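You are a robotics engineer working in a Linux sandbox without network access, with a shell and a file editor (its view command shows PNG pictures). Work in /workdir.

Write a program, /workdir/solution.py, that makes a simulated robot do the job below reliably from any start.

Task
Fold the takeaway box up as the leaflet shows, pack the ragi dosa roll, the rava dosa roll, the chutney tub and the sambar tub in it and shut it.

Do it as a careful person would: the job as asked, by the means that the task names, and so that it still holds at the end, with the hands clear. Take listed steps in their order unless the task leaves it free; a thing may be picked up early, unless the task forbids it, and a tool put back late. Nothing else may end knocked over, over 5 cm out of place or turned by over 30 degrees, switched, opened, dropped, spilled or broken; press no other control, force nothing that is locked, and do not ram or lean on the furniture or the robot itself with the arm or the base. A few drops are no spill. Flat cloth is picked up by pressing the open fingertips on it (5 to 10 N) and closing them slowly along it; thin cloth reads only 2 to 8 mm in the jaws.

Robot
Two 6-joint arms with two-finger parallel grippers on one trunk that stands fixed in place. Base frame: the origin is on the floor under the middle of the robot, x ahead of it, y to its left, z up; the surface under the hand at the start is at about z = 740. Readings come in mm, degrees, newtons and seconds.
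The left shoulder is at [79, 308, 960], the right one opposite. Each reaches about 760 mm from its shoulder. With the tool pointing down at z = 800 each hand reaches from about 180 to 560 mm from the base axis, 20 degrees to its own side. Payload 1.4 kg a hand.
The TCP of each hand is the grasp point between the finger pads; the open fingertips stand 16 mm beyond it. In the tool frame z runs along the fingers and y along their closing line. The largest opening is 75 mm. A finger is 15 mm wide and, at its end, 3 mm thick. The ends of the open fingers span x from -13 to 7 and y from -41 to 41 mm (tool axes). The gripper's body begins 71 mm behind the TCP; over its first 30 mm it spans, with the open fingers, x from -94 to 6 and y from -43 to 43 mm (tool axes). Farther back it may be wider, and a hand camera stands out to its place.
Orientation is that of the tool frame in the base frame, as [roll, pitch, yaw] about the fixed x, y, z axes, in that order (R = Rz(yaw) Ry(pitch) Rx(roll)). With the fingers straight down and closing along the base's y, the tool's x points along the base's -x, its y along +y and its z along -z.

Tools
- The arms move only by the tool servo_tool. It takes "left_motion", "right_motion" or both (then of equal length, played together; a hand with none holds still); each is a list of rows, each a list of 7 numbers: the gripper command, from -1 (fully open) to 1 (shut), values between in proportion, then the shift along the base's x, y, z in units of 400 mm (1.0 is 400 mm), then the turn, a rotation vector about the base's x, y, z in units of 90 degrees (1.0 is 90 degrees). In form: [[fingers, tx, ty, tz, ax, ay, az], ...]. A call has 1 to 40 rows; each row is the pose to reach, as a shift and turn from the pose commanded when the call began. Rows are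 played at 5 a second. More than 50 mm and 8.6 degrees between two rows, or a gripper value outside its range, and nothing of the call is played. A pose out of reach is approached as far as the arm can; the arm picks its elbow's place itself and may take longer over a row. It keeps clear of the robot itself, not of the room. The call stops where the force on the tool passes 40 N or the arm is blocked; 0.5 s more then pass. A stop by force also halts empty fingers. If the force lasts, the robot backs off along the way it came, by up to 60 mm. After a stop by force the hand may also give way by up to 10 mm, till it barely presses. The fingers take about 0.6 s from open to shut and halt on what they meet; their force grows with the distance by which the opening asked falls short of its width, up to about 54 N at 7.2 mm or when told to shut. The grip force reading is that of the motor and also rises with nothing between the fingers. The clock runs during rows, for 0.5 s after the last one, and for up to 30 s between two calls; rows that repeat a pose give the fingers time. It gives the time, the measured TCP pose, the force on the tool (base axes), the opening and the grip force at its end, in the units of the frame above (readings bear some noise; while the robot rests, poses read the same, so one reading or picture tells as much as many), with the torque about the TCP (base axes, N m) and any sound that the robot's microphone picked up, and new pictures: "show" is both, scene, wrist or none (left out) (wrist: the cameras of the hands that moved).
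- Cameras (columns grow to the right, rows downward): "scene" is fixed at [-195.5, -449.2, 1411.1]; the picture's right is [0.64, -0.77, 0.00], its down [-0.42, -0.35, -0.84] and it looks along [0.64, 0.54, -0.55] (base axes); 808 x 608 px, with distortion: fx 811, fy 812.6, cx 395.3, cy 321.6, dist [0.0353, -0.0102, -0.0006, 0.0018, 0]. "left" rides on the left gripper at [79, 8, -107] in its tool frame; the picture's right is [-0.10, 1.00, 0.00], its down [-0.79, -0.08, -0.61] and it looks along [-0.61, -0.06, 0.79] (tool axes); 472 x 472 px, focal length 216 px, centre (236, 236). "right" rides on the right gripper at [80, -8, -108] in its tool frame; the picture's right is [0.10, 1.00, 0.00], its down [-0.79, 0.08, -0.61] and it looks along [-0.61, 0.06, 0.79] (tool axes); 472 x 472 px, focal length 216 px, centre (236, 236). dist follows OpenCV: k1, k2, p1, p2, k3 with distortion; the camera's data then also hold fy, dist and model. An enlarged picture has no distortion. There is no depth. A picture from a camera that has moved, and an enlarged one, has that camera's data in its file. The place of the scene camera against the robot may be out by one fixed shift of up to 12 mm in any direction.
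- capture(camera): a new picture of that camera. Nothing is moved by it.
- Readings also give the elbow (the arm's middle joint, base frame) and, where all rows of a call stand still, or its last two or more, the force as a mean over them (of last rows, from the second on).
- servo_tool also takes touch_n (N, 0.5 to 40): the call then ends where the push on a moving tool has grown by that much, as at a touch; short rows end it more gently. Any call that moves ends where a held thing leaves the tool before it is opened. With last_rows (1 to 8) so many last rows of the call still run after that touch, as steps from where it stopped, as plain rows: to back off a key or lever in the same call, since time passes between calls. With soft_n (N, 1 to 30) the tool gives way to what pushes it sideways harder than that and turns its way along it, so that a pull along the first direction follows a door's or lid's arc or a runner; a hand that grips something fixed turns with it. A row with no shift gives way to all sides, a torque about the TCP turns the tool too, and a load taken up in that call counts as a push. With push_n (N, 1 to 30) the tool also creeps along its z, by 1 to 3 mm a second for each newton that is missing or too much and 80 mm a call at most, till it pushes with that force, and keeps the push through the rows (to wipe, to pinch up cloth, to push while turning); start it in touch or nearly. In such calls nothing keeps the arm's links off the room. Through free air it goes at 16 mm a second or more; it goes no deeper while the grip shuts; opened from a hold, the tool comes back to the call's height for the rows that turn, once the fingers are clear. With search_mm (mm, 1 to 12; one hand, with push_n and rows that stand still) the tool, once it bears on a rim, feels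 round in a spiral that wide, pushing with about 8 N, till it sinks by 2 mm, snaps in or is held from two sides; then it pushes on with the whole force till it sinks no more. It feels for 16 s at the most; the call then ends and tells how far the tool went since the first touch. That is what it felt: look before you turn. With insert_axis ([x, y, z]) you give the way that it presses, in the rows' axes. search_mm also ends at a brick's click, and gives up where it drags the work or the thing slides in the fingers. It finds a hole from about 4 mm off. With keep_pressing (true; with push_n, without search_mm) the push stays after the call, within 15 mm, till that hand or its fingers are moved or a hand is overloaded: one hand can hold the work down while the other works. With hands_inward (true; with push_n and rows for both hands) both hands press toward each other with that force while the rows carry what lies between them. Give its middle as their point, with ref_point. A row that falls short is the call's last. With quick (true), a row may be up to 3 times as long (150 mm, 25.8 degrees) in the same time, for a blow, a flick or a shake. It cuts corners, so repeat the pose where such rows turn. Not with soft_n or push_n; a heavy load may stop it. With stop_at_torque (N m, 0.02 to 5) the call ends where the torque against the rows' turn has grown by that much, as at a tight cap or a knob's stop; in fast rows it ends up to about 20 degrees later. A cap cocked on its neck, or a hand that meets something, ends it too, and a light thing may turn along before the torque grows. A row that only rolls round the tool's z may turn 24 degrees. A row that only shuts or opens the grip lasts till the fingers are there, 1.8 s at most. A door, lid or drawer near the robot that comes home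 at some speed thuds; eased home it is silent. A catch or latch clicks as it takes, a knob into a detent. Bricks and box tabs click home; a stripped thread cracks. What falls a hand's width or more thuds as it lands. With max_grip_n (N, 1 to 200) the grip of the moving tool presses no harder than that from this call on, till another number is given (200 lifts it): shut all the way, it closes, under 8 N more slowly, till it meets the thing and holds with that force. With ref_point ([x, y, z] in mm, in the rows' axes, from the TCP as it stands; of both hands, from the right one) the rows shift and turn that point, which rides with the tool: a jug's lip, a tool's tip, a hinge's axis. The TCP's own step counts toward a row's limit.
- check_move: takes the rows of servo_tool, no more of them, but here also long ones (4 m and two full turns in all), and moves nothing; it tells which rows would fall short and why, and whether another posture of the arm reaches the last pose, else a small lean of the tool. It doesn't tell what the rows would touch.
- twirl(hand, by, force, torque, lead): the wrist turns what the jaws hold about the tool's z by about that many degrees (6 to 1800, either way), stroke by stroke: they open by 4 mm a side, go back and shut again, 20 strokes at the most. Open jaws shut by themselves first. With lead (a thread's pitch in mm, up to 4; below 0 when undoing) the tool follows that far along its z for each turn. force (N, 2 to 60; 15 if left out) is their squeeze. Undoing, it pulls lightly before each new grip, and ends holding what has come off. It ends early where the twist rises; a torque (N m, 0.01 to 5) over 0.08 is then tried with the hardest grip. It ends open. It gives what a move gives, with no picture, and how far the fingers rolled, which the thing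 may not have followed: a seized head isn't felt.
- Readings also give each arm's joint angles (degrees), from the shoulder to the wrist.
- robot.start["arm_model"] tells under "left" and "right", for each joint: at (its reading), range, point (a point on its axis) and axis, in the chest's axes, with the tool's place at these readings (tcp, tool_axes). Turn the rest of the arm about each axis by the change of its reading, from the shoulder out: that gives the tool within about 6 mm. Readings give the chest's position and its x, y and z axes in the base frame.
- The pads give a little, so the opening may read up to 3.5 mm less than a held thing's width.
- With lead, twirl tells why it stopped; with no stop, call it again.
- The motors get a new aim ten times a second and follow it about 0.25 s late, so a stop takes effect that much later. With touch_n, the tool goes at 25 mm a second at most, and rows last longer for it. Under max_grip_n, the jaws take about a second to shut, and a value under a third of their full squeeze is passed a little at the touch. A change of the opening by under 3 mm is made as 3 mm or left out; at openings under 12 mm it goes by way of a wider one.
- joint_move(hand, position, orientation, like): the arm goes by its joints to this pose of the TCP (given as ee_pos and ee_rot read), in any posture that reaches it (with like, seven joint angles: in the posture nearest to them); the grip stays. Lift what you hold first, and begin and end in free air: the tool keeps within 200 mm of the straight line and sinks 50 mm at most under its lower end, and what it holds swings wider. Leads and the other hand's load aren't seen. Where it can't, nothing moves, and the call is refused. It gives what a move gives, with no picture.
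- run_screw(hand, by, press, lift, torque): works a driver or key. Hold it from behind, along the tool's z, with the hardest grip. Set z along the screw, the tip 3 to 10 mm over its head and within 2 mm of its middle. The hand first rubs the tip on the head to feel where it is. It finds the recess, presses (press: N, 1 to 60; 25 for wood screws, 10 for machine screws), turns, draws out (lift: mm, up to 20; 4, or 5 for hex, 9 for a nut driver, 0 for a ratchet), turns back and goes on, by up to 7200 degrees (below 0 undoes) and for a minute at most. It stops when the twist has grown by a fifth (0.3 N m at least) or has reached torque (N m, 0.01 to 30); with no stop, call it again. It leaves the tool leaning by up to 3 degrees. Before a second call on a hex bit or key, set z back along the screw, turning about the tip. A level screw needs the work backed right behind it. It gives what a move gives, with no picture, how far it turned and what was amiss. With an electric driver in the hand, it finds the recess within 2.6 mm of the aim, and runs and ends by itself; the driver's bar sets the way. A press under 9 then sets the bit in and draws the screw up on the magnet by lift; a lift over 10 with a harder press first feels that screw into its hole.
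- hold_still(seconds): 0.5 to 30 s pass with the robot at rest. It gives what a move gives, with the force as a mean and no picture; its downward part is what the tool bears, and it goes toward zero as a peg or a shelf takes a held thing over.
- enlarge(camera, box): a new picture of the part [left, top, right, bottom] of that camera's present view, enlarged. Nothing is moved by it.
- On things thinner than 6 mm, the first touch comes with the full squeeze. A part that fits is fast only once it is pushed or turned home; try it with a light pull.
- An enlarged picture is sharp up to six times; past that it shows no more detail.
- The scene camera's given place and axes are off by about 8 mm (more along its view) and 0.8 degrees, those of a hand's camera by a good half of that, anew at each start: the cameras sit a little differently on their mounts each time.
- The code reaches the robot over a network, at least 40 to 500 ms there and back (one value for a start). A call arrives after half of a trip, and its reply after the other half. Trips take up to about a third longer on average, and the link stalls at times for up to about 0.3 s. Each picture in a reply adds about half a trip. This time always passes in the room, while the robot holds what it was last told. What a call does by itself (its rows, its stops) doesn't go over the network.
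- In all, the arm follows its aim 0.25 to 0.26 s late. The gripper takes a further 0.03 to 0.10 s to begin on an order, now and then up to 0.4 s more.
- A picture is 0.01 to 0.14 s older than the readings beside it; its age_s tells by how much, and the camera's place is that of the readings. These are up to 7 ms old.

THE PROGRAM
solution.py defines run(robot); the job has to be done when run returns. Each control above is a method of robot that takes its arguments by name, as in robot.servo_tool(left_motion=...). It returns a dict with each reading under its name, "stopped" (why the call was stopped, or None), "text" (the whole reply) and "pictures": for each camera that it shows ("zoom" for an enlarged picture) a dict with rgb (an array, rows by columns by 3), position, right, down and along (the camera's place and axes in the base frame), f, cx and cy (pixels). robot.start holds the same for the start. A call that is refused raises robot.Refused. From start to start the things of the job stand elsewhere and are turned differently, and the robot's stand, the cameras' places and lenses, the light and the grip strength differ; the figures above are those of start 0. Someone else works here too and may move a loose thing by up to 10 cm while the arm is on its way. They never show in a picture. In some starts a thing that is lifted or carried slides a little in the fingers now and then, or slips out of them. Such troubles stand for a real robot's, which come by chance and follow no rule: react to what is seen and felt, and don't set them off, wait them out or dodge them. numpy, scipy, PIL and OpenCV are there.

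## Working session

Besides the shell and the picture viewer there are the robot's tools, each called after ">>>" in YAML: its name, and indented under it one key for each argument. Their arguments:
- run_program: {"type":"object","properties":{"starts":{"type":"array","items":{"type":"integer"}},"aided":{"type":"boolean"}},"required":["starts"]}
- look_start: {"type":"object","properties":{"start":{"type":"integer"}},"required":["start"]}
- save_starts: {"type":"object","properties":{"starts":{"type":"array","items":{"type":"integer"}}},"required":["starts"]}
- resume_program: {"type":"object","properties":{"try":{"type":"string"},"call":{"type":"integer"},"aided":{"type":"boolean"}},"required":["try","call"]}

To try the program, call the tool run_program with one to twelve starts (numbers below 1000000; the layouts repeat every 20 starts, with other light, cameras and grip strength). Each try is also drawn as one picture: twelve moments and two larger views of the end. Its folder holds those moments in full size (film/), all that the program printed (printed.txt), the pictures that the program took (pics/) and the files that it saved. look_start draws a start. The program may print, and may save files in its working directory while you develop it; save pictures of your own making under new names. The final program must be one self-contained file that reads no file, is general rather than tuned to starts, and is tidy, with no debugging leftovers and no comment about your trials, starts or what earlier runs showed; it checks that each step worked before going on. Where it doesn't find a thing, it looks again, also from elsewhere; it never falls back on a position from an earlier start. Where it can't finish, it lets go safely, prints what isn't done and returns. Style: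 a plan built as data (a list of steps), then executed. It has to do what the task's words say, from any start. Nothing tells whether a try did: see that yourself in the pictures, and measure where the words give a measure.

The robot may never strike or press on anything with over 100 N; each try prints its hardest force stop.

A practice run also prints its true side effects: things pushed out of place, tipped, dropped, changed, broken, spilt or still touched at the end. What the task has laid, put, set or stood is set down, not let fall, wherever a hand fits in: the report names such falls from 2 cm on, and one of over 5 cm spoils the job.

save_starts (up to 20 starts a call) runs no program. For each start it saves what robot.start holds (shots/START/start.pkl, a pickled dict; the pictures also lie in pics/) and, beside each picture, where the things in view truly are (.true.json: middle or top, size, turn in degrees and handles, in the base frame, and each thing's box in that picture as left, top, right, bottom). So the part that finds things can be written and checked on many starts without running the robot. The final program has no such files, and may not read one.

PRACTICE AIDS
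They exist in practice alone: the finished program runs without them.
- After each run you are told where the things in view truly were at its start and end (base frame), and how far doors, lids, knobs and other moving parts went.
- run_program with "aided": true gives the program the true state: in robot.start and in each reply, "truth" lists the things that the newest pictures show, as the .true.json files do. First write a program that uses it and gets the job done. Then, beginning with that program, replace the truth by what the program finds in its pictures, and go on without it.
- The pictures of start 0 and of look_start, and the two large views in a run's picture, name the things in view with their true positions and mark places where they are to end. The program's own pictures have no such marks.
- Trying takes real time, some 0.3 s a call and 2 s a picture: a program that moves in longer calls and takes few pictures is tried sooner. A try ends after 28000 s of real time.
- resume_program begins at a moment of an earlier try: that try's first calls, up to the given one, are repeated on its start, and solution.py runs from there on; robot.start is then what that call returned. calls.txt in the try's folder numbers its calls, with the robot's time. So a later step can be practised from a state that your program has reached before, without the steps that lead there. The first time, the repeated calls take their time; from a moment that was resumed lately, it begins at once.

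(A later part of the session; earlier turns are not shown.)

```bash
cd /workdir && cat s/f_ops.py | head -420
```

```text
# ----------------------------------------------------------- moving the box

def glide(box, goal, lags=(1, 1, 1)):
    """Poses (x, y, yaw) from where the box stands to a goal; what has a greater lag changes later on the way."""
    change = np.array([*(goal[:2] - box.origin[:2]), wrap(goal[2] - box.yaw)])
    count = int(max(norm(change[:2]) / 18, abs(change[2]) / 5) * max(lags) ** 0.5) + 2
    return box.place + np.linspace(0, 1, count)[:, None] ** lags * change


def way_round(cell, box, goal, least, straight):
    """The lags of a glide that leaves the box so much room, or None."""
    for lags in [(1, 1, 1)] + [(4, 1, 4), (1, 1, 4), (4, 1, 1), (4, 4, 1), (1, 4, 1), (1, 4, 4)] * (not straight):
        if cell.free(box, glide(box, goal, lags)).min() >= least:
            return lags
    return None


class Carry:
    """Slide the box over the table by one of its standing walls."""

    def __init__(self, cell, box, goal, lags):
        self.cell, self.goal, self.lags = cell, goal, lags
        walls = [(f"{side} side", v) for side in SIDES.values() for v in (0, -35, 35) if box.angles[f"{side} side"] > 65]
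        if box.angles["inner wall"] > 80:
            walls += [("front wall", u) for u in (0, -35, 35)]
        motion = [box.change_to(box.moved(*pose))[::-1] for pose in glide(box, goal, lags)]
        self.grip = WallGrip(cell, box, HANDS, walls, motion)
        self.margin = self.grip.margin

    def run(self):
        cell, grip = self.cell, self.grip
        grip.take()
        changes = [cell.box.change_to(cell.box.moved(*pose)) for pose in glide(cell.box, self.goal, self.lags)]
        cell.arms.go(grip.hand, *((spin @ grip.tip + shift + UP, spin @ grip.R) for shift, spin in changes), rest=1)
        cell.box = cell.box.moved(*self.goal)
        grip.let_go()


class Drag:
    """Slide the flat blank over the table under the fingertips; it cannot be turned this way."""
    WEIGHT = 12.0

    def __init__(self, cell, box, goal):
        self.cell, self.goal, self.shift = cell, goal, np.array([*(goal[:2] - box.origin[:2]), 0])
        self.tip = box.at(0, 60, CARD)
        R, lean = fan((0, 15, 28))
        options = []
        for hand in HANDS:
            margin = np.minimum.reduce([body(hand, self.tip + offset + UP * z, R, 0)[1]
                                        for offset in (0, self.shift) for z in (-10, 90)])
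            score = np.minimum(margin, 40) - 0.5 * lean
            options.append((score.max(), margin[np.argmax(score)], hand, R[np.argmax(score)]))
        _, self.margin, self.hand, self.R = max(options, key=lambda option: option[0])

    def run(self):
        cell, arms, hand = self.cell, self.cell.arms, self.hand
        cell.travel(hand, self.tip + UP * 90, self.R, 0)
        cell.confirm(hand)
        arms.go(hand, (self.tip + UP * 8,), step=20)
        arms.go(hand, pushing(hand, self.tip - UP * 2, self.R, -5 * UP), step=5, rest=1)
        start = arms.pose(hand)[0]
        force = self.WEIGHT * (0.45 * unit(self.shift) - UP)
        shares = np.linspace(0, 1, int(norm(self.shift) / 14) + 2)
        arms.go(hand, pushing(hand, start, self.R, -self.WEIGHT * UP),
                *(pushing(hand, start + self.shift * k, self.R, force) for k in shares), step=15, rest=1)
        end = arms.pose(hand)[0]
        cell.box = cell.box.moved(*(cell.box.origin + end - start)[:2], cell.box.yaw)
        arms.go(hand, (end, self.R), (end + UP * 10,), (end + UP * 90,), step=16)


def arrange(cell, plan, wanted):
    """Plan a piece of work, after bringing the box as near to a wanted (x, y, yaw) as suits it."""
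    for attempt in range(4):
        box, poses, cost = cell.box, cell.box.place[None], [0]
        flat = max(box.angles["left side"], box.angles["right side"]) < 65
        least = min(15, cell.free(box, poses)[0] - 2)
        if wanted is not None:
            x, y, yaw = (wanted[0], -wanted[1], 180 - wanted[2]) if cell.mirrored else wanted
            yaws = [box.yaw] if flat else yaw + np.arange(-50, 51, 10)
            others = np.array(list(itertools.product(x + np.arange(-80, 121, 20), y + np.arange(-240, 241, 20), yaws)))
            poses = np.vstack([poses, others[cell.free(box, others) > max(least, 8)]])
            cost = np.hypot(norm((poses[:, :2] - [x, y]) * [1.5, 1]), 3 * wrap(poses[:, 2] - yaw))
            cost[0] -= 60 + 100 * attempt
        best = (0, None, None, None)
        for rank, index in enumerate(np.argsort(cost)[:500]):
            if rank > 160 and best[0] > 5:
                break
            work, part = plan(box.moved(*poses[index]))
            margin, shift = work.margin + (4 if index == 0 else 0), None
            if index and margin > best[0]:
                lags = way_round(cell, box, poses[index], min(least, 6), flat)
                if lags is None:
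                    continue
                shift = Drag(cell, box, poses[index]) if flat else Carry(cell, box, poses[index], lags)
                margin = min(margin, shift.margin + 6)
            if margin > best[0]:
                best = (margin, work, part, shift)
            if margin >= GOOD:
                break
        margin, work, part, shift = best
        note("arrange", part, box.place, float(margin), shift and shift.goal, quiet=True)
        if work is None:
            break
        if shift:
            shift.run()
            cell.park()
        if not (shift and flat):
            return work, part
        cell.survey()
    raise Trouble("there is no place for the box where the hands can do this")


# ----------------------------------------------------------------- folding

class SideFold:
    """Pry a side wall off the table by its edge and press it right over, so that it springs back upright."""
    KEY_ROWS = [(-62, 90, 8, OPEN, 0, 0), (-62, 0, 8, OPEN, 0, 0), (-52, 0, 8, OPEN, 13, 0), (-30, 35, 8, OPEN, 9, 0),
                (0, 45, 8, 40, 6, 0), (46, 15, 8, 25, 4, -20)]

    def __init__(self, cell, box, name):
        self.cell, self.name, self.margin = cell, name, -100.0
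        s = self.s = signs(name)[0]
        self.ears = [f"{SIDES[s]} {end} ear" for end in ENDS.values()]
        self.loose = [{name: range(0, 111, 4)}] + [{ear: range(-80, 31, 5)} for ear in self.ears]
        tree, options = cell.tree(), []
        for hand, v, camera in itertools.product(HANDS, (0, -25, 25, -50, 50), (1, -1)):
            lane = Lane(cell, hand, box.at(s * SIDE_U, v), -s * box.U, camera)
            work, margin = lane.judge(self.KEY_ROWS, tree)
            on_table = lane.point(-75, 0)[0] - cell.table_edge
            options.append((min(margin, on_table + 10), v, lane, work))
        for margin, v, lane, work in sorted(options, key=lambda option: -min(option[0], 40))[:6]:
            if margin <= max(self.margin, 0):
                continue
            holder = OTHER[lane.hand]
            toward = np.sign((SHOULDER[holder] - box.origin) @ box.V)
            spots = [(s * u, v + toward * dv) for u, dv in ((0, 30), (0, 42), (-12, 42), (0, 54)) if abs(v + toward * dv) < 85]
            hold = Hold(cell, box, holder, spots, work, 20, push=lane.inward * 8)
            if min(margin, hold.margin) > self.margin:
                self.margin, self.lane, self.hold, self.v = min(margin, hold.margin), lane, hold, v
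            if self.margin > 28:
                break

    def press_edge(self, angle, push):
        """Bring the pad against the wall's edge; tells where that edge is."""
        lane = self.lane
        height, down = max(WALL * sin(angle) - 9, 0), -3 * (angle < 10)
        lane.stroke([(-WALL * cos(angle) - 12, height + z, 8, OPEN, 0, down) for z in (3, 0)], step=14, rest=1)
        lane.put(-WALL * cos(angle), height, 8, OPEN, (3, down))
        for share in (0.55, 1):
            lane.put(lane.where()[0], height, 8, OPEN, (push * share, down), step=14)
            if lane.where()[0] > 16 - WALL * cos(angle):
                self.back_off()
                raise Trouble("the finger rode over the wall's edge")
        return lane.where()[0]

    def back_off(self):
        x, z = self.lane.where()
        self.lane.stroke([(x, z + 3, 8, OPEN, 0, 0), (-67, max(z + 3, 20), 8, OPEN, 0, 0)], step=20)

    def pry(self):
        """A brisk lift by friction, after which the edge stays clear of the table."""
        x = self.press_edge(0, 13)
        rows = [(x + WALL * (1 - cos(a)), WALL * sin(a), 8, OPEN, 13, lift) for a, lift in ((5, 3), (13, 3), (22, 2), (30, 1))]
        self.lane.stroke(rows + rows[-1:] + [(x, 27, 8, OPEN, 0, 0), (-66, 22, 8, OPEN, 0, 0)], step=22)

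    def lift(self, start):
        """Carry the edge up by friction till the wall is steep enough to be pushed."""
        lane = self.lane
        x = self.press_edge(start, 12)
        for before, angle in itertools.pairwise([start] + [a for a in (25, 42) if a > start]):
            lane.put(lane.where()[0] + WALL * (cos(before) - cos(angle)), WALL * sin(angle) - 8, 8, OPEN, (12, 0))
            if lane.where()[0] > x + WALL * (cos(start) - cos(angle)) + 28:
                self.back_off()
                raise Trouble("the finger slipped off the wall's edge")

    def run(self):
        cell, lane = self.cell, self.lane
        self.hold.down()
        cell.travel(lane.hand, *lane.pose(-62, 90, 8, OPEN), OPEN)
        cell.confirm(lane.hand)
        lane.crease, lane.inward, lane.hold = cell.box.at(self.s * SIDE_U, self.v), -self.s * cell.box.U, self.hold
        lane.feel_table(-64, 8, OPEN)
        angle = cell.box.angles[self.name]
        if angle < 7:
            self.pry()
            angle = 9
        if angle < 42:
            self.lift(angle)
        for a in (55, 75, 95, 112, 126):
            lane.track(-44 * cos(a) - 1.5, 44 * sin(a), 8, OPEN if a < 80 else 40, (0, -4), (9, 2))
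        for x, z in ((36, 33), (43, 26), (46, 19), (46, 14), (46, 14)):
            lane.track(x, z, 8, 25, (2, -20), (4, 0))
        for a in (150, 125, 105, 88):
            lane.put(-45 * cos(a) - 3, 45 * sin(a) + 2, 8, 25)
        lane.put(-12, 46, 8, 45)
        lane.put(-12, 90, 8, 45, step=25)
        cell.box = cell.box.folded({self.name: 90, **dict.fromkeys(self.ears, -40)})
        self.hold.off()


class GripFold:
    """Grip a panel, turn it far over its crease, bring it back to square and let go."""

    def __init__(self, cell, box, name, goal, grips, schedules, spots, weight):
        """grips: (point, tool axes) on the flat panel; schedules: first and last angles of the other creases."""
        self.cell, self.name, self.margin = cell, name, -100.0
        self.loose = [{other: box.angles[other] + np.arange(-24, 25, 4) for other in schedules[0]}, {name: range(-60, 121, 4)}]
        start, clutter, options = box.angles[name], cell.tree(), []
        for schedule, ahead in itertools.product(schedules, (0, 14)):
            angles = np.r_[np.arange(start + ahead, goal - 4, 8), goal]
            states = [{other: first + (last - first) * k for other, (first, last) in schedule.items()} | {name: angle}
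                      for angle, k in zip(angles, np.linspace(0, 1, len(angles)))]
            frames = self.frames(box, states)
            for hand, grip in itertools.product(HANDS, grips):
                tips, R = self.poses(frames, grip)
                balls, margin = body(hand, tips, R, CARD)
                before, ready = body(hand, tips[0] - np.outer((0, 50), R[0, :, 2]), R[[0, 0]], 48)
                margin = np.minimum.accumulate(np.minimum(margin + 8, 2 * clearance(balls, clutter)))
                count = np.sum(margin > GOOD) - 1
                if ready.min() > 4 and count > 2 and angles[count - 1] > min(start + 60, goal - 13):
                    least = min(margin[count], ready.min() + 10)
                    score = angles[count - 1] + min(least, 30) - 0.3 * ahead
                    options.append((score, least, hand, grip, states[:count], np.concatenate([balls[:count + 1:2], before])))
        for _, margin, hand, grip, states, work in sorted(options, key=lambda option: -option[0])[:5]:
            hold = Hold(cell, box, OTHER[hand], spots, work, weight, [box.folded(states[1]), box.folded(states[-1])])
            if min(margin, hold.margin) > self.margin:
                self.margin, self.hand, self.grip, self.states, self.hold = min(margin, hold.margin), hand, grip, states, hold
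            if self.margin >= GOOD:
                break

    def frames(self, box, states):
        """The panel as it stands now, turned as in the first state; then the panel in each state."""
        frames = [box.folded(state).frame(self.name) for state in states]
        return [(*box.frame(self.name), frames[0][1])] + [(shift, axes, axes) for shift, axes in frames]

    @staticmethod
    def poses(frames, grip):
        shifts, axes, facing = map(np.array, zip(*frames))
        return shifts + axes[..., :2] @ grip[0], facing @ grip[1]

    def way(self, states):
        return list(zip(*self.poses(self.frames(self.cell.box, states), self.grip)))

    def run(self):
        cell, arms, hand, name = self.cell, self.cell.arms, self.hand, self.name
        self.hold.down()
        tip, R = self.way(self.states)[0]
        cell.travel(hand, tip - 50 * R[:, 2], R, 48)
        cell.confirm(hand, *self.states[0])
        over, first, *way = self.way(self.states)
        arms.go(hand, over, (None, None, 16), first, step=18, rest=1)
        arms.go(hand, (None, None, 0), rest=3)
        if not 0.8 < arms.width(hand) < 7:
            raise Trouble(f"the {name} is not in the jaws")
        note(name, hand, self.states[0], self.states[-1], self.margin, true_angles(), quiet=True)
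        arms.go(hand, *way, step=15, rest=8)
        note("  top", arms.width(hand), true_angles(), quiet=True)
        settled = max(0.62 * (self.states[-1][name] - 12), self.states[0][name])
        back = [state for state in self.states[::-1] if state[name] > settled + 3]
        back.append({**(back or self.states)[-1], name: settled})
        way = self.way(back)[1:]
        arms.go(hand, *way, step=15)
        arms.go(hand, (None, None, 30), rest=3)
        tip, R = way[-1]
        arms.go(hand, (tip - 55 * R[:, 2],), step=20)
        cell.box = cell.box.folded({name: settled})
        self.hold.off()


def ear_fold(cell, box, name):
    s, t = signs(name)
    down = np.array([-s, 0.0, 0])
    grips = [(np.array([s * (SIDE_U + 32), t * (EAR_V + 40 + 4 * camera)]), aim(down, np.array([0, t * camera, 0.0])))
             for camera in (1, -1)]
    spots = [(s * u, t * v) for u, v in ((0, -20), (-25, -20), (0, -50), (-30, -50), (-40, 30))]
    return GripFold(cell, box, name, 163, grips, [{f"{SIDES[s]} side": (90, 90)}], spots, 12)


def wing_fold(cell, box, name):
    s = signs(name)[0]
    out, down = np.array([s, 0.0, 0]), np.array([0, -1.0, 0])
    grips = [(np.array([s * (WING_U + 33), 296.0]), aim(mix(down, -out, slant), camera * out))
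             for camera, slant in ((1, 20), (1, 30), (-1, 5))]
    a, b = box.angles["back wall"], box.angles["lid"]
    schedules = [{"back wall": (a + first, a + last), "lid": (b + first / 2, b + last / 2)}
                 for first, last in ((0, 0), (0, 20), (14, 20), (14, 36))]
    spots = [(-s * u, v) for u, v in ((40, -30), (55, -50), (20, -55), (55, 0))]
    return GripFold(cell, box, name, 150, grips, schedules, spots, 16)


def flap_fold(cell, box, name):
    down, across = np.array([0, -1.0, 0]), np.array([1.0, 0, 0])
    grips = [(np.array([camera * u, FLAP_V + 22]), aim(mix(down, across, -0.6 * camera * u), camera * across))
             for camera in (1, -1) for u in (0, 25, 40)]  # off the middle, the fingers' broad side faces away from the wing
    a, b = box.angles["back wall"], box.angles["lid"]
    schedules = [{"back wall": (a + first, a - last), "lid": (b + first / 2, b - last / 2)}
                 for first in (0, 20) for last in (4, 10)]
    spots = [(u, v) for u in (-55, 55) for v in (-50, 0, 50)]
    return GripFold(cell, box, name, 124, grips, schedules, spots, 18)


class FrontFold:
    """Raise the front wall, roll the inner wall over the ears and press its tabs home."""
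    KEY_ROWS = [(-135, 60, 50, 0, 0, 0), (-135, 8, 50, 0, 0, 0), (-60, 24, 50, 0, 6, 0), (-3, 48, 35, 0, 6, 0),
                (-30, 45, 35, 52, 4, -6), (0, 22, 0, 30, 8, -8), (0, 11, 0, 30, 8, -15), (3, 54, 0, 0, 0, -22)]
    RAISING = [(-84, 24, 50), (-72, 24, 50), (-60, 24, 50), (-48, 24, 50), (-39, 29, 47), (-29, 36, 43),
               (-19, 41, 38), (-11, 45, 35), (-7, 48, 35)]
    ROLLING = [(-8, 64, 35, 0), (0, 82, 35, 20), (10, 83, 35, 52), (20, 78, 35, 52), (28, 68, 33, 52), (32, 57, 30, 52),
               (32, 46, 26, 50), (28, 36, 21, 43)]
    loose = [FRONT_CREASES]

    def __init__(self, cell, box, name):
        self.cell, self.margin = cell, -100.0
        tree = cell.tree()
        tipped = turn(box.U, -2.5)
        raised = [(np.eye(3), 0 * UP), (tipped, box.origin - tipped @ box.origin + UP * 38)]
        for hand, u, camera in itertools.product(HANDS, (0, -20, 20), (1, -1)):
            lane = Lane(cell, hand, box.at(u, -END_V), box.V, camera)
            work, margin = lane.judge(self.KEY_ROWS, tree)
            margin = min(margin, 30 - abs(u) / 4)
            if margin <= max(self.margin, 0):
                continue
            hold = Hold(cell, box, OTHER[hand], [(u, v) for v in (20, 35, 50, 65)], work, 18, push=box.V * 6)
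            walls = [(f"{side} side", v) for side in SIDES.values() for v in (-30, 10)]
            grip = WallGrip(cell, box, [OTHER[hand]], walls, raised, work[:3])
            if min(margin, hold.margin, grip.margin) > self.margin:
                self.margin, self.lane, self.u = min(margin, hold.margin, grip.margin), lane, u
                self.hold, self.grip = hold, grip

    def get_under(self):
        """The other hand lifts the box by a side, so that the finger can slip under the front; tells how far it went."""
        cell, lane, grip = self.cell, self.lane, self.grip
        low = np.vstack([cell.box.on(name, PANEL_POINTS[name]) for name in ("base", *FRONT_CREASES)]) - lane.crease
        entry = min((low[low[:, 2] < 16] @ lane.inward).min() + 14 + 4 * cell.retries, -30)
        lane.feel_table(-135, 50, 0)
        lane.put(-135, 7, 50, 0)
        grip.take()
        tipped = turn(cell.box.U, -2.5) @ grip.R
        cell.arms.go(grip.hand, (grip.tip + UP * 38, tipped), step=10, rest=1)
        lane.put(entry, 7, 50, 0, step=15)
        cell.arms.go(grip.hand, (grip.tip + UP * 9, tipped), step=8)
        grip.let_go()
        before = cell.box
        self.hold.down(sure=SURE / 2)  # the box is propped up on the finger
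        shift, spin = before.change_to(cell.box)
        lane.crease, lane.inward = spin @ lane.crease + shift, spin @ lane.inward
        return entry

    def raise_wall(self, entry):
        lane = self.lane
        lane.hold = self.hold
        for x, z, lean in [(entry + 5, 17, 50)] + [row for row in self.RAISING if row[0] > entry + 9]:
            lane.track(x, z, lean, 0, (2, -2), (9, 6))
            if lane.felt()[0] > 12.5:
                lane.put(*lane.where(), lean, 0)
                raise Trouble("the finger jams against the front")
        lane.hold = None

    def run(self):
        cell, lane = self.cell, self.lane
        cell.travel(lane.hand, *lane.pose(-135, 60, 50, 0), 0)
        cell.confirm(lane.hand)
        lane.crease, lane.inward = cell.box.at(self.u, -END_V), cell.box.V
        self.raise_wall(self.get_under())
        for x, z, lean, width in self.ROLLING:
            lane.track(x, z, lean, width, (0, -9), (4, 1), finger=1)
        for z, lean, width in ((22, 14, 36), (22, 4, 31), (17, 0, 30), (13, 0, 30), (13, 0, 30)):
            lane.track(-3, z, lean, width, (5, -22), (7, -4), rest=1)
        for width in (22, 14, 0, 0):
            lane.put(-2, max(lane.where()[1], 13), 0, width, (4, -3), rest=2)
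        if cell.arms.width(lane.hand) > 12:
            raise Trouble("the inner wall does not go down")
        x, z = lane.where() + [cell.arms.width(lane.hand) / 2, 0]
        for sunk, squeeze in enumerate((28, 20, 14, 10)):
            if cell.arms.clicks < 2:
                lane.put(x, z - sunk, 0, 0, (0, -19), rest=2, max_grip_n=squeeze)
        lane.put(x, z, 0, 0)
        lane.put(x - 11, 13, 0, 22, rest=2, max_grip_n=200)
        lane.put(x - 11, 75, 0, 22, step=20)
        lane.put(x, 75, 0, 0, rest=2)
        lane.put(x, 55, 0, 0)
        for push in (5, 12, 18):
            lane.put(x, max(lane.where()[1], 48), 0, 0, (0, -push), rest=2)
        lane.put(x, 62, 0, 0)
        lane.put(x, 100, 0, 0, step=25)
        note("clicks", cell.arms.clicks, quiet=True)
        if cell.arms.clicks >= 2:
            self.loose = ()
        cell.box = cell.box.folded(dict.fromkeys([*FRONT_CREASES, "left front ear", "right front ear"], 90))
        self.hold.off()


class BackFold:
    """Tilt the tray, set a finger under the lid near its hinge and lower the tray; then push the lid on over."""
    TILT, REACH = 40, 112
    APPROACH = [(-335, 90, 50), (-265, 100, 60), (-190, 115, 68)]
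    RAISING = [(40, 36, 72), (32, 42, 70), (22, 48, 68), (11, 54, 66), (0, 60, 62), (0, 72, 58), (0, 84, 55), (0, 95, 52)]
    CLOSING = [(25, 120, 50), (37, 120, 45), (48, 116, 40), (58, 110, 35), (68, 104, 30), (78, 98, 30)]
    loose = [BACK_CREASES]

    def __init__(self, cell, box, name):
        self.cell, self.margin = cell, -100.0
        tree = cell.tree()
        rows = [*self.APPROACH, *(self.raising(*state) for state in self.RAISING), *map(self.closing, self.CLOSING)]
        motion = [self.tilted(box, angle) for angle in (0, self.TILT / 2, self.TILT)]
        for hand, u, camera in itertools.product(HANDS, (0, -25, 25), (1, -1)):
            lane = Lane(cell, hand, box.at(u, END_V), -box.V, camera)
            work, margin = lane.judge([(*row, 0, 3, 0) for row in rows], tree)
            margin = min(margin, 30 - abs(u) / 4)
            if margin <= max(self.margin, 0):
                continue
            grip = WallGrip(cell, box, [OTHER[hand]], [("front wall", u)], motion, work[:len(rows) - 3])
            if min(margin, grip.margin) > self.margin:
                self.margin, self.lane, self.grip, self.u = min(margin, grip.margin), lane, grip, u

    @staticmethod
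    def tilted(box, angle):
        spin, pivot = turn(box.U, angle), box.at(0, -END_V)
        return spin, pivot - spin @ pivot
```

```bash
cd /workdir && sed -n 420,760p s/f_ops.py
```

```text
        return spin, pivot - spin @ pivot

    def raising(self, tilt, rise, lean):
        return (2 * END_V * (1 - cos(tilt)) - self.REACH * cos(rise) - 4, 2 * END_V * sin(tilt) + self.REACH * sin(rise), lean)

    @staticmethod
    def closing(state):
        angle, along, lean = state
        return along * sin(angle) - 2, 56 + along * cos(angle), lean

    def run(self):
        cell, arms, lane, grip = self.cell, self.cell.arms, self.lane, self.grip
        grip.take()
        box = cell.box
        lane.crease, lane.inward = box.at(self.u, END_V), -box.V
        cell.travel(lane.hand, *lane.pose(*self.APPROACH[0], 0), 0)

        def holder(tilt, push=0 * UP, at=None):
            spin, shift = self.tilted(box, tilt)
            return pushing(grip.hand, spin @ grip.tip + shift, spin @ grip.R, push, at)

        def push(x, z, lean, tilt, rise, newtons):
            force = newtons * mix(UP, lane.inward, rise)
            arms.move({lane.hand: [pushing(lane.hand, *lane.pose(x, z, lean, 0), force)],
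                       grip.hand: [holder(tilt, -force, lane.point(x, z))]}, step=20)
            trace(lane, -1)

        arms.go(grip.hand, *(holder(tilt) for tilt in np.linspace(0, self.TILT, 9)), step=20)
        lane.stroke([(*row, 0, 0, 0) for row in self.APPROACH[1:]], step=30)
        for i, (tilt, rise, lean) in enumerate(self.RAISING):
            push(*self.raising(tilt, rise, lean), tilt, rise, min(2 * i, 4))
        for state in self.CLOSING[:2]:
            push(*self.closing(state), 0, 90 + state[0], 3)
        arms.go(grip.hand, (grip.tip, grip.R))
        arms.go(grip.hand, (None, None, 44), rest=2)
        away = grip.tip + UP * 42
        arms.go(grip.hand, (away - box.V * 12,), (away - box.V * 70,), step=15)
        for state in self.CLOSING[2:]:
            lane.put(*self.closing(state), 0, (1, -3), step=15)
        lane.stroke([(*self.closing(state), 0, 0, -3) for state in self.CLOSING[-2:1:-1]], step=25)
        arms.go(grip.hand, (away - box.V * 12, None, 70), (grip.tip - box.V * 12,), (grip.tip - box.V * 4, None, 0), step=20, rest=3)
        lane.stroke([(x, z, 50, 0, 0, 0) for x, z in ((60, 150), (20, 170), (-30, 175), (-90, 175), (-130, 190))], step=30)
        grip.let_go()
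        cell.box = box.folded({"back wall": 43, "lid": 35})


# ----------------------------------------------------------------- packing

PLACES = {"ragi dosa roll": (55, 4), "rava dosa roll": (10, 4), "chutney tub": (-46, 40), "sambar tub": (-46, -33)}


def misplacement(cell, name):
    """How far a thing is from its place in the box, where it leaves room for the rest, the wings and the flap."""
    if name not in cell.packed:
        return 1000.0
    du, dv, yaw = np.subtract(cell.packed[name], (*PLACES[name], 0))
    return max(abs(du) + 70 * abs(sin(yaw)) * ("roll" in name), 0.7 * abs(dv))


class Pack:
    """Take a roll or a tub and set it down at its place in the box; a roll is to lie along v."""
    loose = ()

    def __init__(self, cell, box, name):
        self.cell, self.name, self.margin, best = cell, name, -100.0, -1e9
        contents = cell.contents(box)
        thing = self.thing = contents.pop(name, None) or cell.things[name]
        self.roll = "roll" in name
        self.opening, self.squeeze = (44 if name in cell.packed else 50, 4.5) if self.roll else (72, 9)
        across = thing.yaw + (np.array([0, 180]) if self.roll else np.arange(0, 360, 20))
        placed = box.yaw + (np.array([0, 180]) if self.roll else np.arange(0, 360, 30))
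        leans, cants = (0, 12, -12, 24, -24, 36, -36, 46, -46), (0, 12, -12) if self.roll else (0,)
        across, placed, lean, cant = np.array(list(itertools.product(across, placed, leans, cants))).T

        def axes(closing):
            along = heading(closing + 90)
            return aim(mix(mix(-UP, heading(closing), cant), along, lean), along)

        R0, R1 = axes(across), axes(placed)
        height = np.maximum(overhang(R0) + 3 + 25 * np.abs(sin(cant)), 7)
        offset = times(height, UP) + times(8 * np.tan(np.radians(np.abs(lean))), R0[..., 2] * [1, 1, 0])
        pick = thing.foot + offset
        put = box.at(*PLACES[name], CARD + 1) + np.einsum("nij,nkj,nk->ni", R1, R0, offset)
        tree = cKDTree(np.vstack([cell.clutter(name, "platter"), box.points(without=("base",))]
                                 + [other.points for other in contents.values()]))
        for hand in HANDS:
            margin = np.full(len(R0), 40.0)
            for tips, R, width in ((pick, R0, self.opening), (self.stand_off(pick, R0), R0, self.opening),
                                   (pick + UP * 40, R0, self.opening),
                                   *((put + UP * lift, R1, thing.size[0] + 6) for lift in (0, 35, 70))):
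                balls, room = body(hand, tips, R, width)
                floor = (balls[:, :, 2] - RADII)[:, BEHIND > 25].min(axis=1) - cell.level
                margin = np.minimum.reduce([margin, room + 12, 3 * clearance(balls, tree) + 12, 3 * floor])
            score = np.minimum(margin, 24) - 0.15 * np.abs(lean) - 0.4 * np.abs(cant)
            i = np.argmax(score)
            if score[i] > best:
                best, self.margin, self.hand = score[i], margin[i], hand
                self.pick, self.put = (pick[i], R0[i]), (put[i], R1[i])

    @staticmethod
    def stand_off(tip, R):
        return tip + 30 * (UP - R[..., 2])

    def take(self):
        cell, arms, hand, name, (tip, R) = self.cell, self.cell.arms, self.hand, self.name, self.pick
        cell.travel(hand, self.stand_off(tip, R), R, self.opening)
        seen = self.thing
        for height in (32, 0):
            before = seen
            cell.things.pop(name, None), cell.packed.pop(name, None)
            seen = cell.spot(name, [cell.look(hand)], 0.4) and {**cell.things, **cell.contents()}[name]
            askew = seen and self.roll * wrap(2 * (seen.yaw - before.yaw)) / 2
            if not seen or norm(seen.foot - before.foot) > 10 + height / 2 or abs(askew) > 12:
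                raise Trouble(f"the {name} is not where it was")
            tip, R = seen.foot + turn(UP, askew) @ (tip - before.foot), turn(UP, askew) @ R
            arms.go(hand, (tip + height * (UP - R[:, 2] / 4), R), step=12, rest=1)
        arms.go(hand, (None, None, 0), rest=8, max_grip_n=self.squeeze)
        note("  held", arms.width(hand), arms.reading[hand + "_finger_force"], quiet=True)
        cell.things.pop(name, None), cell.packed.pop(name, None)
        self.pick, self.load = (tip, R), (seen.points[::3] - tip) @ R
        if not self.holding():
            raise Trouble(f"the {name} is not in the jaws")

    def holding(self):
        return abs(self.cell.arms.width(self.hand) - self.thing.size[0] + 2) < 9

    def set_down(self, tip, R):
        arms, hand = self.cell.arms, self.hand
        with contextlib.suppress(Trouble):
            arms.go(hand, (tip + UP * 12, R), step=15, carrying=True)
            arms.go(hand, (tip,), step=5, rest=1, carrying=True)
        note("  at", arms.width(hand), arms.force(hand, tip), quiet=True)
        arms.go(hand, (None, None, max(arms.width(hand), self.thing.size[0] - 5) + 9), rest=4, max_grip_n=200)
        arms.go(hand, (tip + UP * 70,), step=15)

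    def carry(self, tip, R):
        cell = self.cell
        cell.arms.travel(self.hand, tip + UP * 70, R, 0, cell.tree(cell.box), cell.level, self.load)
        if not self.holding():
            raise Trouble(f"the {self.name} slipped out of the jaws")

    def run(self):
        cell, arms, hand, box, (tip, R) = self.cell, self.cell.arms, self.hand, self.cell.box, self.put
        note("pack", self.name, hand, self.margin, self.pick[1][:, 2], quiet=True)
        self.take()
        try:
            arms.go(hand, (self.pick[0] + UP * 40,), step=12, carrying=True)
            self.carry(tip, R)
            cell.confirm(hand, held=tip + UP * 70 + self.load @ R.T)
        except Trouble:
            cell.lost = arms.pose(hand)[0] * [1, 1, 0] + UP * TABLE
            if self.holding():
                self.carry(*self.pick)
                self.set_down(*self.pick)
            raise
        shift, spin = box.change_to(cell.box)
        self.set_down(spin @ tip + shift, spin @ R)


# ---------------------------------------------------------------- shutting

def lid_turn(box):
    return box.angles["back wall"] + box.angles["lid"]


class Clamp:
    """An open hand astride an edge of the lid: one finger on the lid, the other's pad against what hangs from it."""
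    AXES = fan((20, 30, 40, 50, 60, 70), range(0, 360, 15), range(0, 360, 10))[0] * [[1], [-1], [-1]]

    def __init__(self, hand, point, away, way, depths, shares):
        """way: (box, tree, gap, above) all along the work; shares: how much the hand may turn along with the lid."""
        self.hand, self.point, self.away = hand, np.array([*point, 0.0]), np.array([*away, 0.0])
        bearing = [state for state, _, gap, _ in way if gap < 0]
        self.middle, self.margin, best = (lid_turn(bearing[0]) + lid_turn(bearing[-1])) / 2, -100.0, (-1e9, None)
        for self.width, self.share in itertools.product((52, 63, 74), shares):
            self.R = self.AXES
            for state in bearing[0], bearing[-1]:
                R, span = self.axes(state)
                depth = (span + self.pad_end(R, -self.away) - self.pad_end(R, UP))[:, 2] - CARD / 2
                self.R = self.R[(depths[0] < depth) & (span[:, 2] < depths[1]) & (span @ self.away > 0.7 * self.width)
                                & (R[..., 2] @ self.away < -0.25) & (R[:, 2, 2] > 0.25)]
            margin, swept = np.full(len(self.R), 40.0), []
            for state, tree, gap, above in way if len(self.R) else ():
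                balls, room = body(hand, *self.pose(state, gap, above), self.width)
                margin = np.minimum.reduce([margin, room + 4, 3 * clearance(balls, tree, True) + 18])
                swept.append(balls)
            aside = swept and swept[-2][:, -10:-3, 1].mean(axis=1) * np.sign(SHOULDER[hand][1])
            for i in np.argsort(-np.minimum(margin, 24) - 0.03 * np.array(aside))[:1]:
                score = min(margin[i], 24) + 0.03 * aside[i]
                if score > best[0]:
                    best = score, (self.R[i], self.width, self.share, margin[i], np.array(swept)[:, i])
        if best[1]:
            self.R, self.width, self.share, self.margin, self.balls = best[1]

    @staticmethod
    def pad_end(R, way):
        """From the middle of a pad's edge to the end of it that lies foremost in a direction."""
        return times(10 * np.tanh(8 * R[..., 0] @ way) - 3, R[..., 0])

    def axes(self, state):
        """The tool's axes, and the line from the finger on the lid to the other, in the lid's frame."""
        R = turn([1, 0, 0], (self.share - 1) * (lid_turn(state) - self.middle)) @ self.R
        return R, times(self.width * np.sign(R[..., 1] @ self.away), R[..., 1])

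    def pose(self, state, gap, above=0):
        """The pose with one finger so high over the lid and the other so far outside the crease."""
        (R, span), (shift, axes) = self.axes(state), state.frame("lid")
        tip = self.point + gap * self.away - self.pad_end(R, -self.away) - span / 2
        tip[..., 2] = span[..., 2] / 2 - self.pad_end(R, UP)[..., 2] - CARD / 2 - above
        return shift + tip @ axes.T, axes @ R

    def row(self, state, gap, above=0, push=0):
        return (*pushing(self.hand, *self.pose(state, gap, above), state.frame("lid")[1] @ self.away * -push), self.width)

    def short(self, arms, state, gap):
        """How far the hand stays outside a pose, and how far back along its fingers."""
        tip, R = self.pose(state, gap)
        miss = arms.pose(self.hand)[0] - tip
        return miss @ state.frame("lid")[1] @ self.away, -miss @ R[:, 2]


class Lower:
    """Lower the lid with both hands holding the wings in, till the wings are between the sides."""
    SINKING = [(76, 43), (83, 46), (88, 51), (90, 58), (90, 66)]
    SLIDE = 14.0  # how far the lid draws the box along
    loose = LID_CREASES

    def __init__(self, cell, box, name):
        self.cell, self.margin = cell, -100.0
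        rising, sinking = self.states(box)
        way = [(rising[0], 34, 24), (rising[0], 24, 0), (rising[-1], 34, 24), (rising[-1], 24, 0),
               (sinking[0], -7, 0), (sinking[2], -7, 0), (sinking[-1], -7, 0), (sinking[-1], 30, 30)]
        way = [(state, cell.tree(state), gap, above) for state, gap, above in way]
        sides = {hand: int(np.sign(box.U[1] * SHOULDER[hand][1])) or 1 for hand in HANDS}

        def clamp(hand, way):
            return Clamp(hand, (sides[hand] * WING_U, LID_V + 124), (sides[hand], 0), way, (23, 40), (0, 0.35))

        for first in HANDS:
            clamps = clamp(first, way[:2] + way[3:]), clamp(OTHER[first], way[2:])
            margin = min(clamp.margin for clamp in clamps)
            if margin > max(self.margin, 0):
                margin = min(margin, *(arm_gap(clamps[0].balls[i], clamps[1].balls[i]) + 14 for i in (-4, -3, -2)))
            if margin > self.margin:
                self.margin, self.clamps = margin, clamps
            if self.margin >= GOOD:
                break
        if self.margin > 0:
            self.margin = min(self.margin, max(Shut(cell, sinking[-1], name).margin, 0) + 6)

    def states(self, box):
        """The box on the lid's way up to where the wings are squeezed in, and on its way down from there."""
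        first = np.array([box.angles["back wall"], box.angles["lid"]])
        lid = np.clip(first[1] + 9, 40, 50)
        rising = [box.folded({"back wall": a, "lid": b}) for a, b in np.linspace(first, (max(108 - lid, first[0]), lid), 5)]
        inside = rising[-1].folded({f"{side} lid wing": 100 for side in SIDES.values()})
        return rising, [inside] + [inside.moved(*(box.origin - k * self.SLIDE * box.V)[:2], box.yaw).folded({"back wall": a, "lid": b})
                                   for k, (a, b) in zip(np.linspace(0, 1, len(self.SINKING)), self.SINKING)]

    def run(self):
        cell, arms, (first, second) = self.cell, self.cell.arms, self.clamps
        note("lower", self.margin, *[(c.hand, c.width, c.share, c.R.round(2).T.tolist()) for c in self.clamps], quiet=True)
        cell.travel(first.hand, *first.row(cell.box, 34, 24))
        cell.confirm(first.hand, "back wall", "lid")
        rising = self.states(cell.box)[0]
        arms.go(first.hand, first.row(cell.box, 34, 20), first.row(cell.box, 24, 10), *(first.row(state, 24) for state in rising), step=15)
        cell.box = rising[-1]
        cell.travel(second.hand, *second.row(cell.box, 34, 24))
        cell.confirm(second.hand)
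        sinking = self.states(rising[0].moved(*cell.box.place))[1]
        arms.go(second.hand, second.row(cell.box, 24, 8), step=15)
        arms.move({c.hand: [c.row(sinking[0], 16), c.row(sinking[0], -7, 0, 7)] for c in self.clamps}, step=7, rest=1)
        for state in sinking:
            arms.move({c.hand: [c.row(state, -7, 0, 7)] for c in self.clamps}, step=10, rest=1)
            note("down", true_angles(), TRUTH.get("takeaway box", {}).get("centre"), state.place, *[np.array(c.short(arms, state, -7)) for c in self.clamps], quiet=True)
            if min(c.short(arms, state, -7)[1] for c in self.clamps) > 6:
                break
        arms.move({c.hand: [c.row(state, 8), c.row(state, 22, 12), c.row(state, 30, 30)] for c in self.clamps}, step=10)
        cell.box = state.folded({"back wall": 87, "lid": 60, "left lid wing": 89, "right lid wing": 89})


class Shut:
    """One hand stands behind the box while the other tucks the flap in and presses the lid home."""
    loose = LID_CREASES

    def __init__(self, cell, box, name):
        self.cell, self.margin = cell, -100.0
        way = [(box, 30, 30), (self.state(box, 69, box.angles["lid flap"]), 28, 0), (self.state(box, 69), -12, 0),
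               (self.state(box, 81), -12, 0), (self.state(box, 81), 10, 40)]
        way = [(state, cell.tree(state), gap, above) for state, gap, above in way]
        for u, hand in itertools.product((0, -30, 30), HANDS):
            clamp = Clamp(hand, (u, FLAP_V), (0, 1), way, (20, 28), (1,))
            if clamp.margin > max(self.margin, 0):
                hold = Hold(cell, box, OTHER[hand], [(u, END_V + CARD)], clamp.balls, 12, facing=-box.V)
                if min(clamp.margin, hold.margin) > self.margin:
                    self.margin, self.clamp, self.hold = min(clamp.margin, hold.margin), clamp, hold
            if self.margin >= GOOD:
                break

    @staticmethod
    def state(box, lid, flap=110):
        return box.folded({"back wall": 90, "lid": lid, "lid flap": flap})

    def tuck(self):
        """Bend the flap in and lower it behind the front wall; where it lands on the wall, bend it farther."""
        arms, clamp, box = self.cell.arms, self.clamp, self.cell.box
        start, high = self.state(box, max(lid_turn(box) - 89, 69)), self.state(box, 69)
        arms.go(clamp.hand, clamp.row(box, 28, 12), clamp.row(start, 28), step=10, rest=1)
        for gap, push in ((-11, 7), (-15, 10), (-19, 13)):
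            arms.go(clamp.hand, clamp.row(start, gap / 2, 0, push / 2), clamp.row(high, gap, 0, push), step=6, rest=2)
            for start in [self.state(box, lid) for lid in (73, 77, 79, 81)]:
                note("in", true_angles(), TRUTH.get("takeaway box", {}).get("centre"), np.array(clamp.short(arms, start, gap)), quiet=True)
                arms.go(clamp.hand, clamp.row(start, gap, 0, push), step=6, rest=1)
                if clamp.short(arms, start, gap)[1] > 5:
                    break
            else:
                note("in", true_angles(), TRUTH.get("takeaway box", {}).get("centre"), np.array(clamp.short(arms, start, gap)), quiet=True)
                return arms.go(clamp.hand, clamp.row(start, 0), clamp.row(start, 10, 6), clamp.row(start, 10, 30), step=8)
        raise Trouble("the flap does not go in")

    def run(self):
        cell, arms, clamp, hand = self.cell, self.cell.arms, self.clamp, self.clamp.hand
        note("shut", self.margin, hand, clamp.point, clamp.width, clamp.R.round(2).T.tolist(), self.hold.R[:, 2].round(2).tolist(), quiet=True)
        self.hold.down()
        cell.travel(hand, *clamp.row(cell.box, 30, 30))
        cell.confirm(hand, "back wall", "lid", "lid flap")
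        if lid_turn(cell.box) < 171 or cell.box.angles["lid flap"] < 67:
            self.tuck()
        R = clamp.pose(self.state(cell.box, 81), 0)[1]
        cell.box = self.state(cell.box, 90, 90)
        spot = cell.box.on("lid", (clamp.point[0], FLAP_V - 35)) + UP * (CARD / 2 + overhang(R))
        arms.go(hand, (spot + UP * 45, R, 0), rest=3)
        note("off", true_angles(), TRUTH.get("takeaway box", {}).get("centre"), quiet=True)
        arms.go(hand, (spot + UP * 8,), pushing(hand, spot, R, -5 * UP), step=6, rest=2)
        note("home", true_angles(), TRUTH.get("takeaway box", {}).get("centre"), arms.pose(hand)[0] - spot, quiet=True)
        arms.go(hand, (spot + UP * 5, R), (spot + UP * 60,), step=12)
        self.hold.off()
        note("free", true_angles(), TRUTH.get("takeaway box", {}).get("centre"), quiet=True)
```

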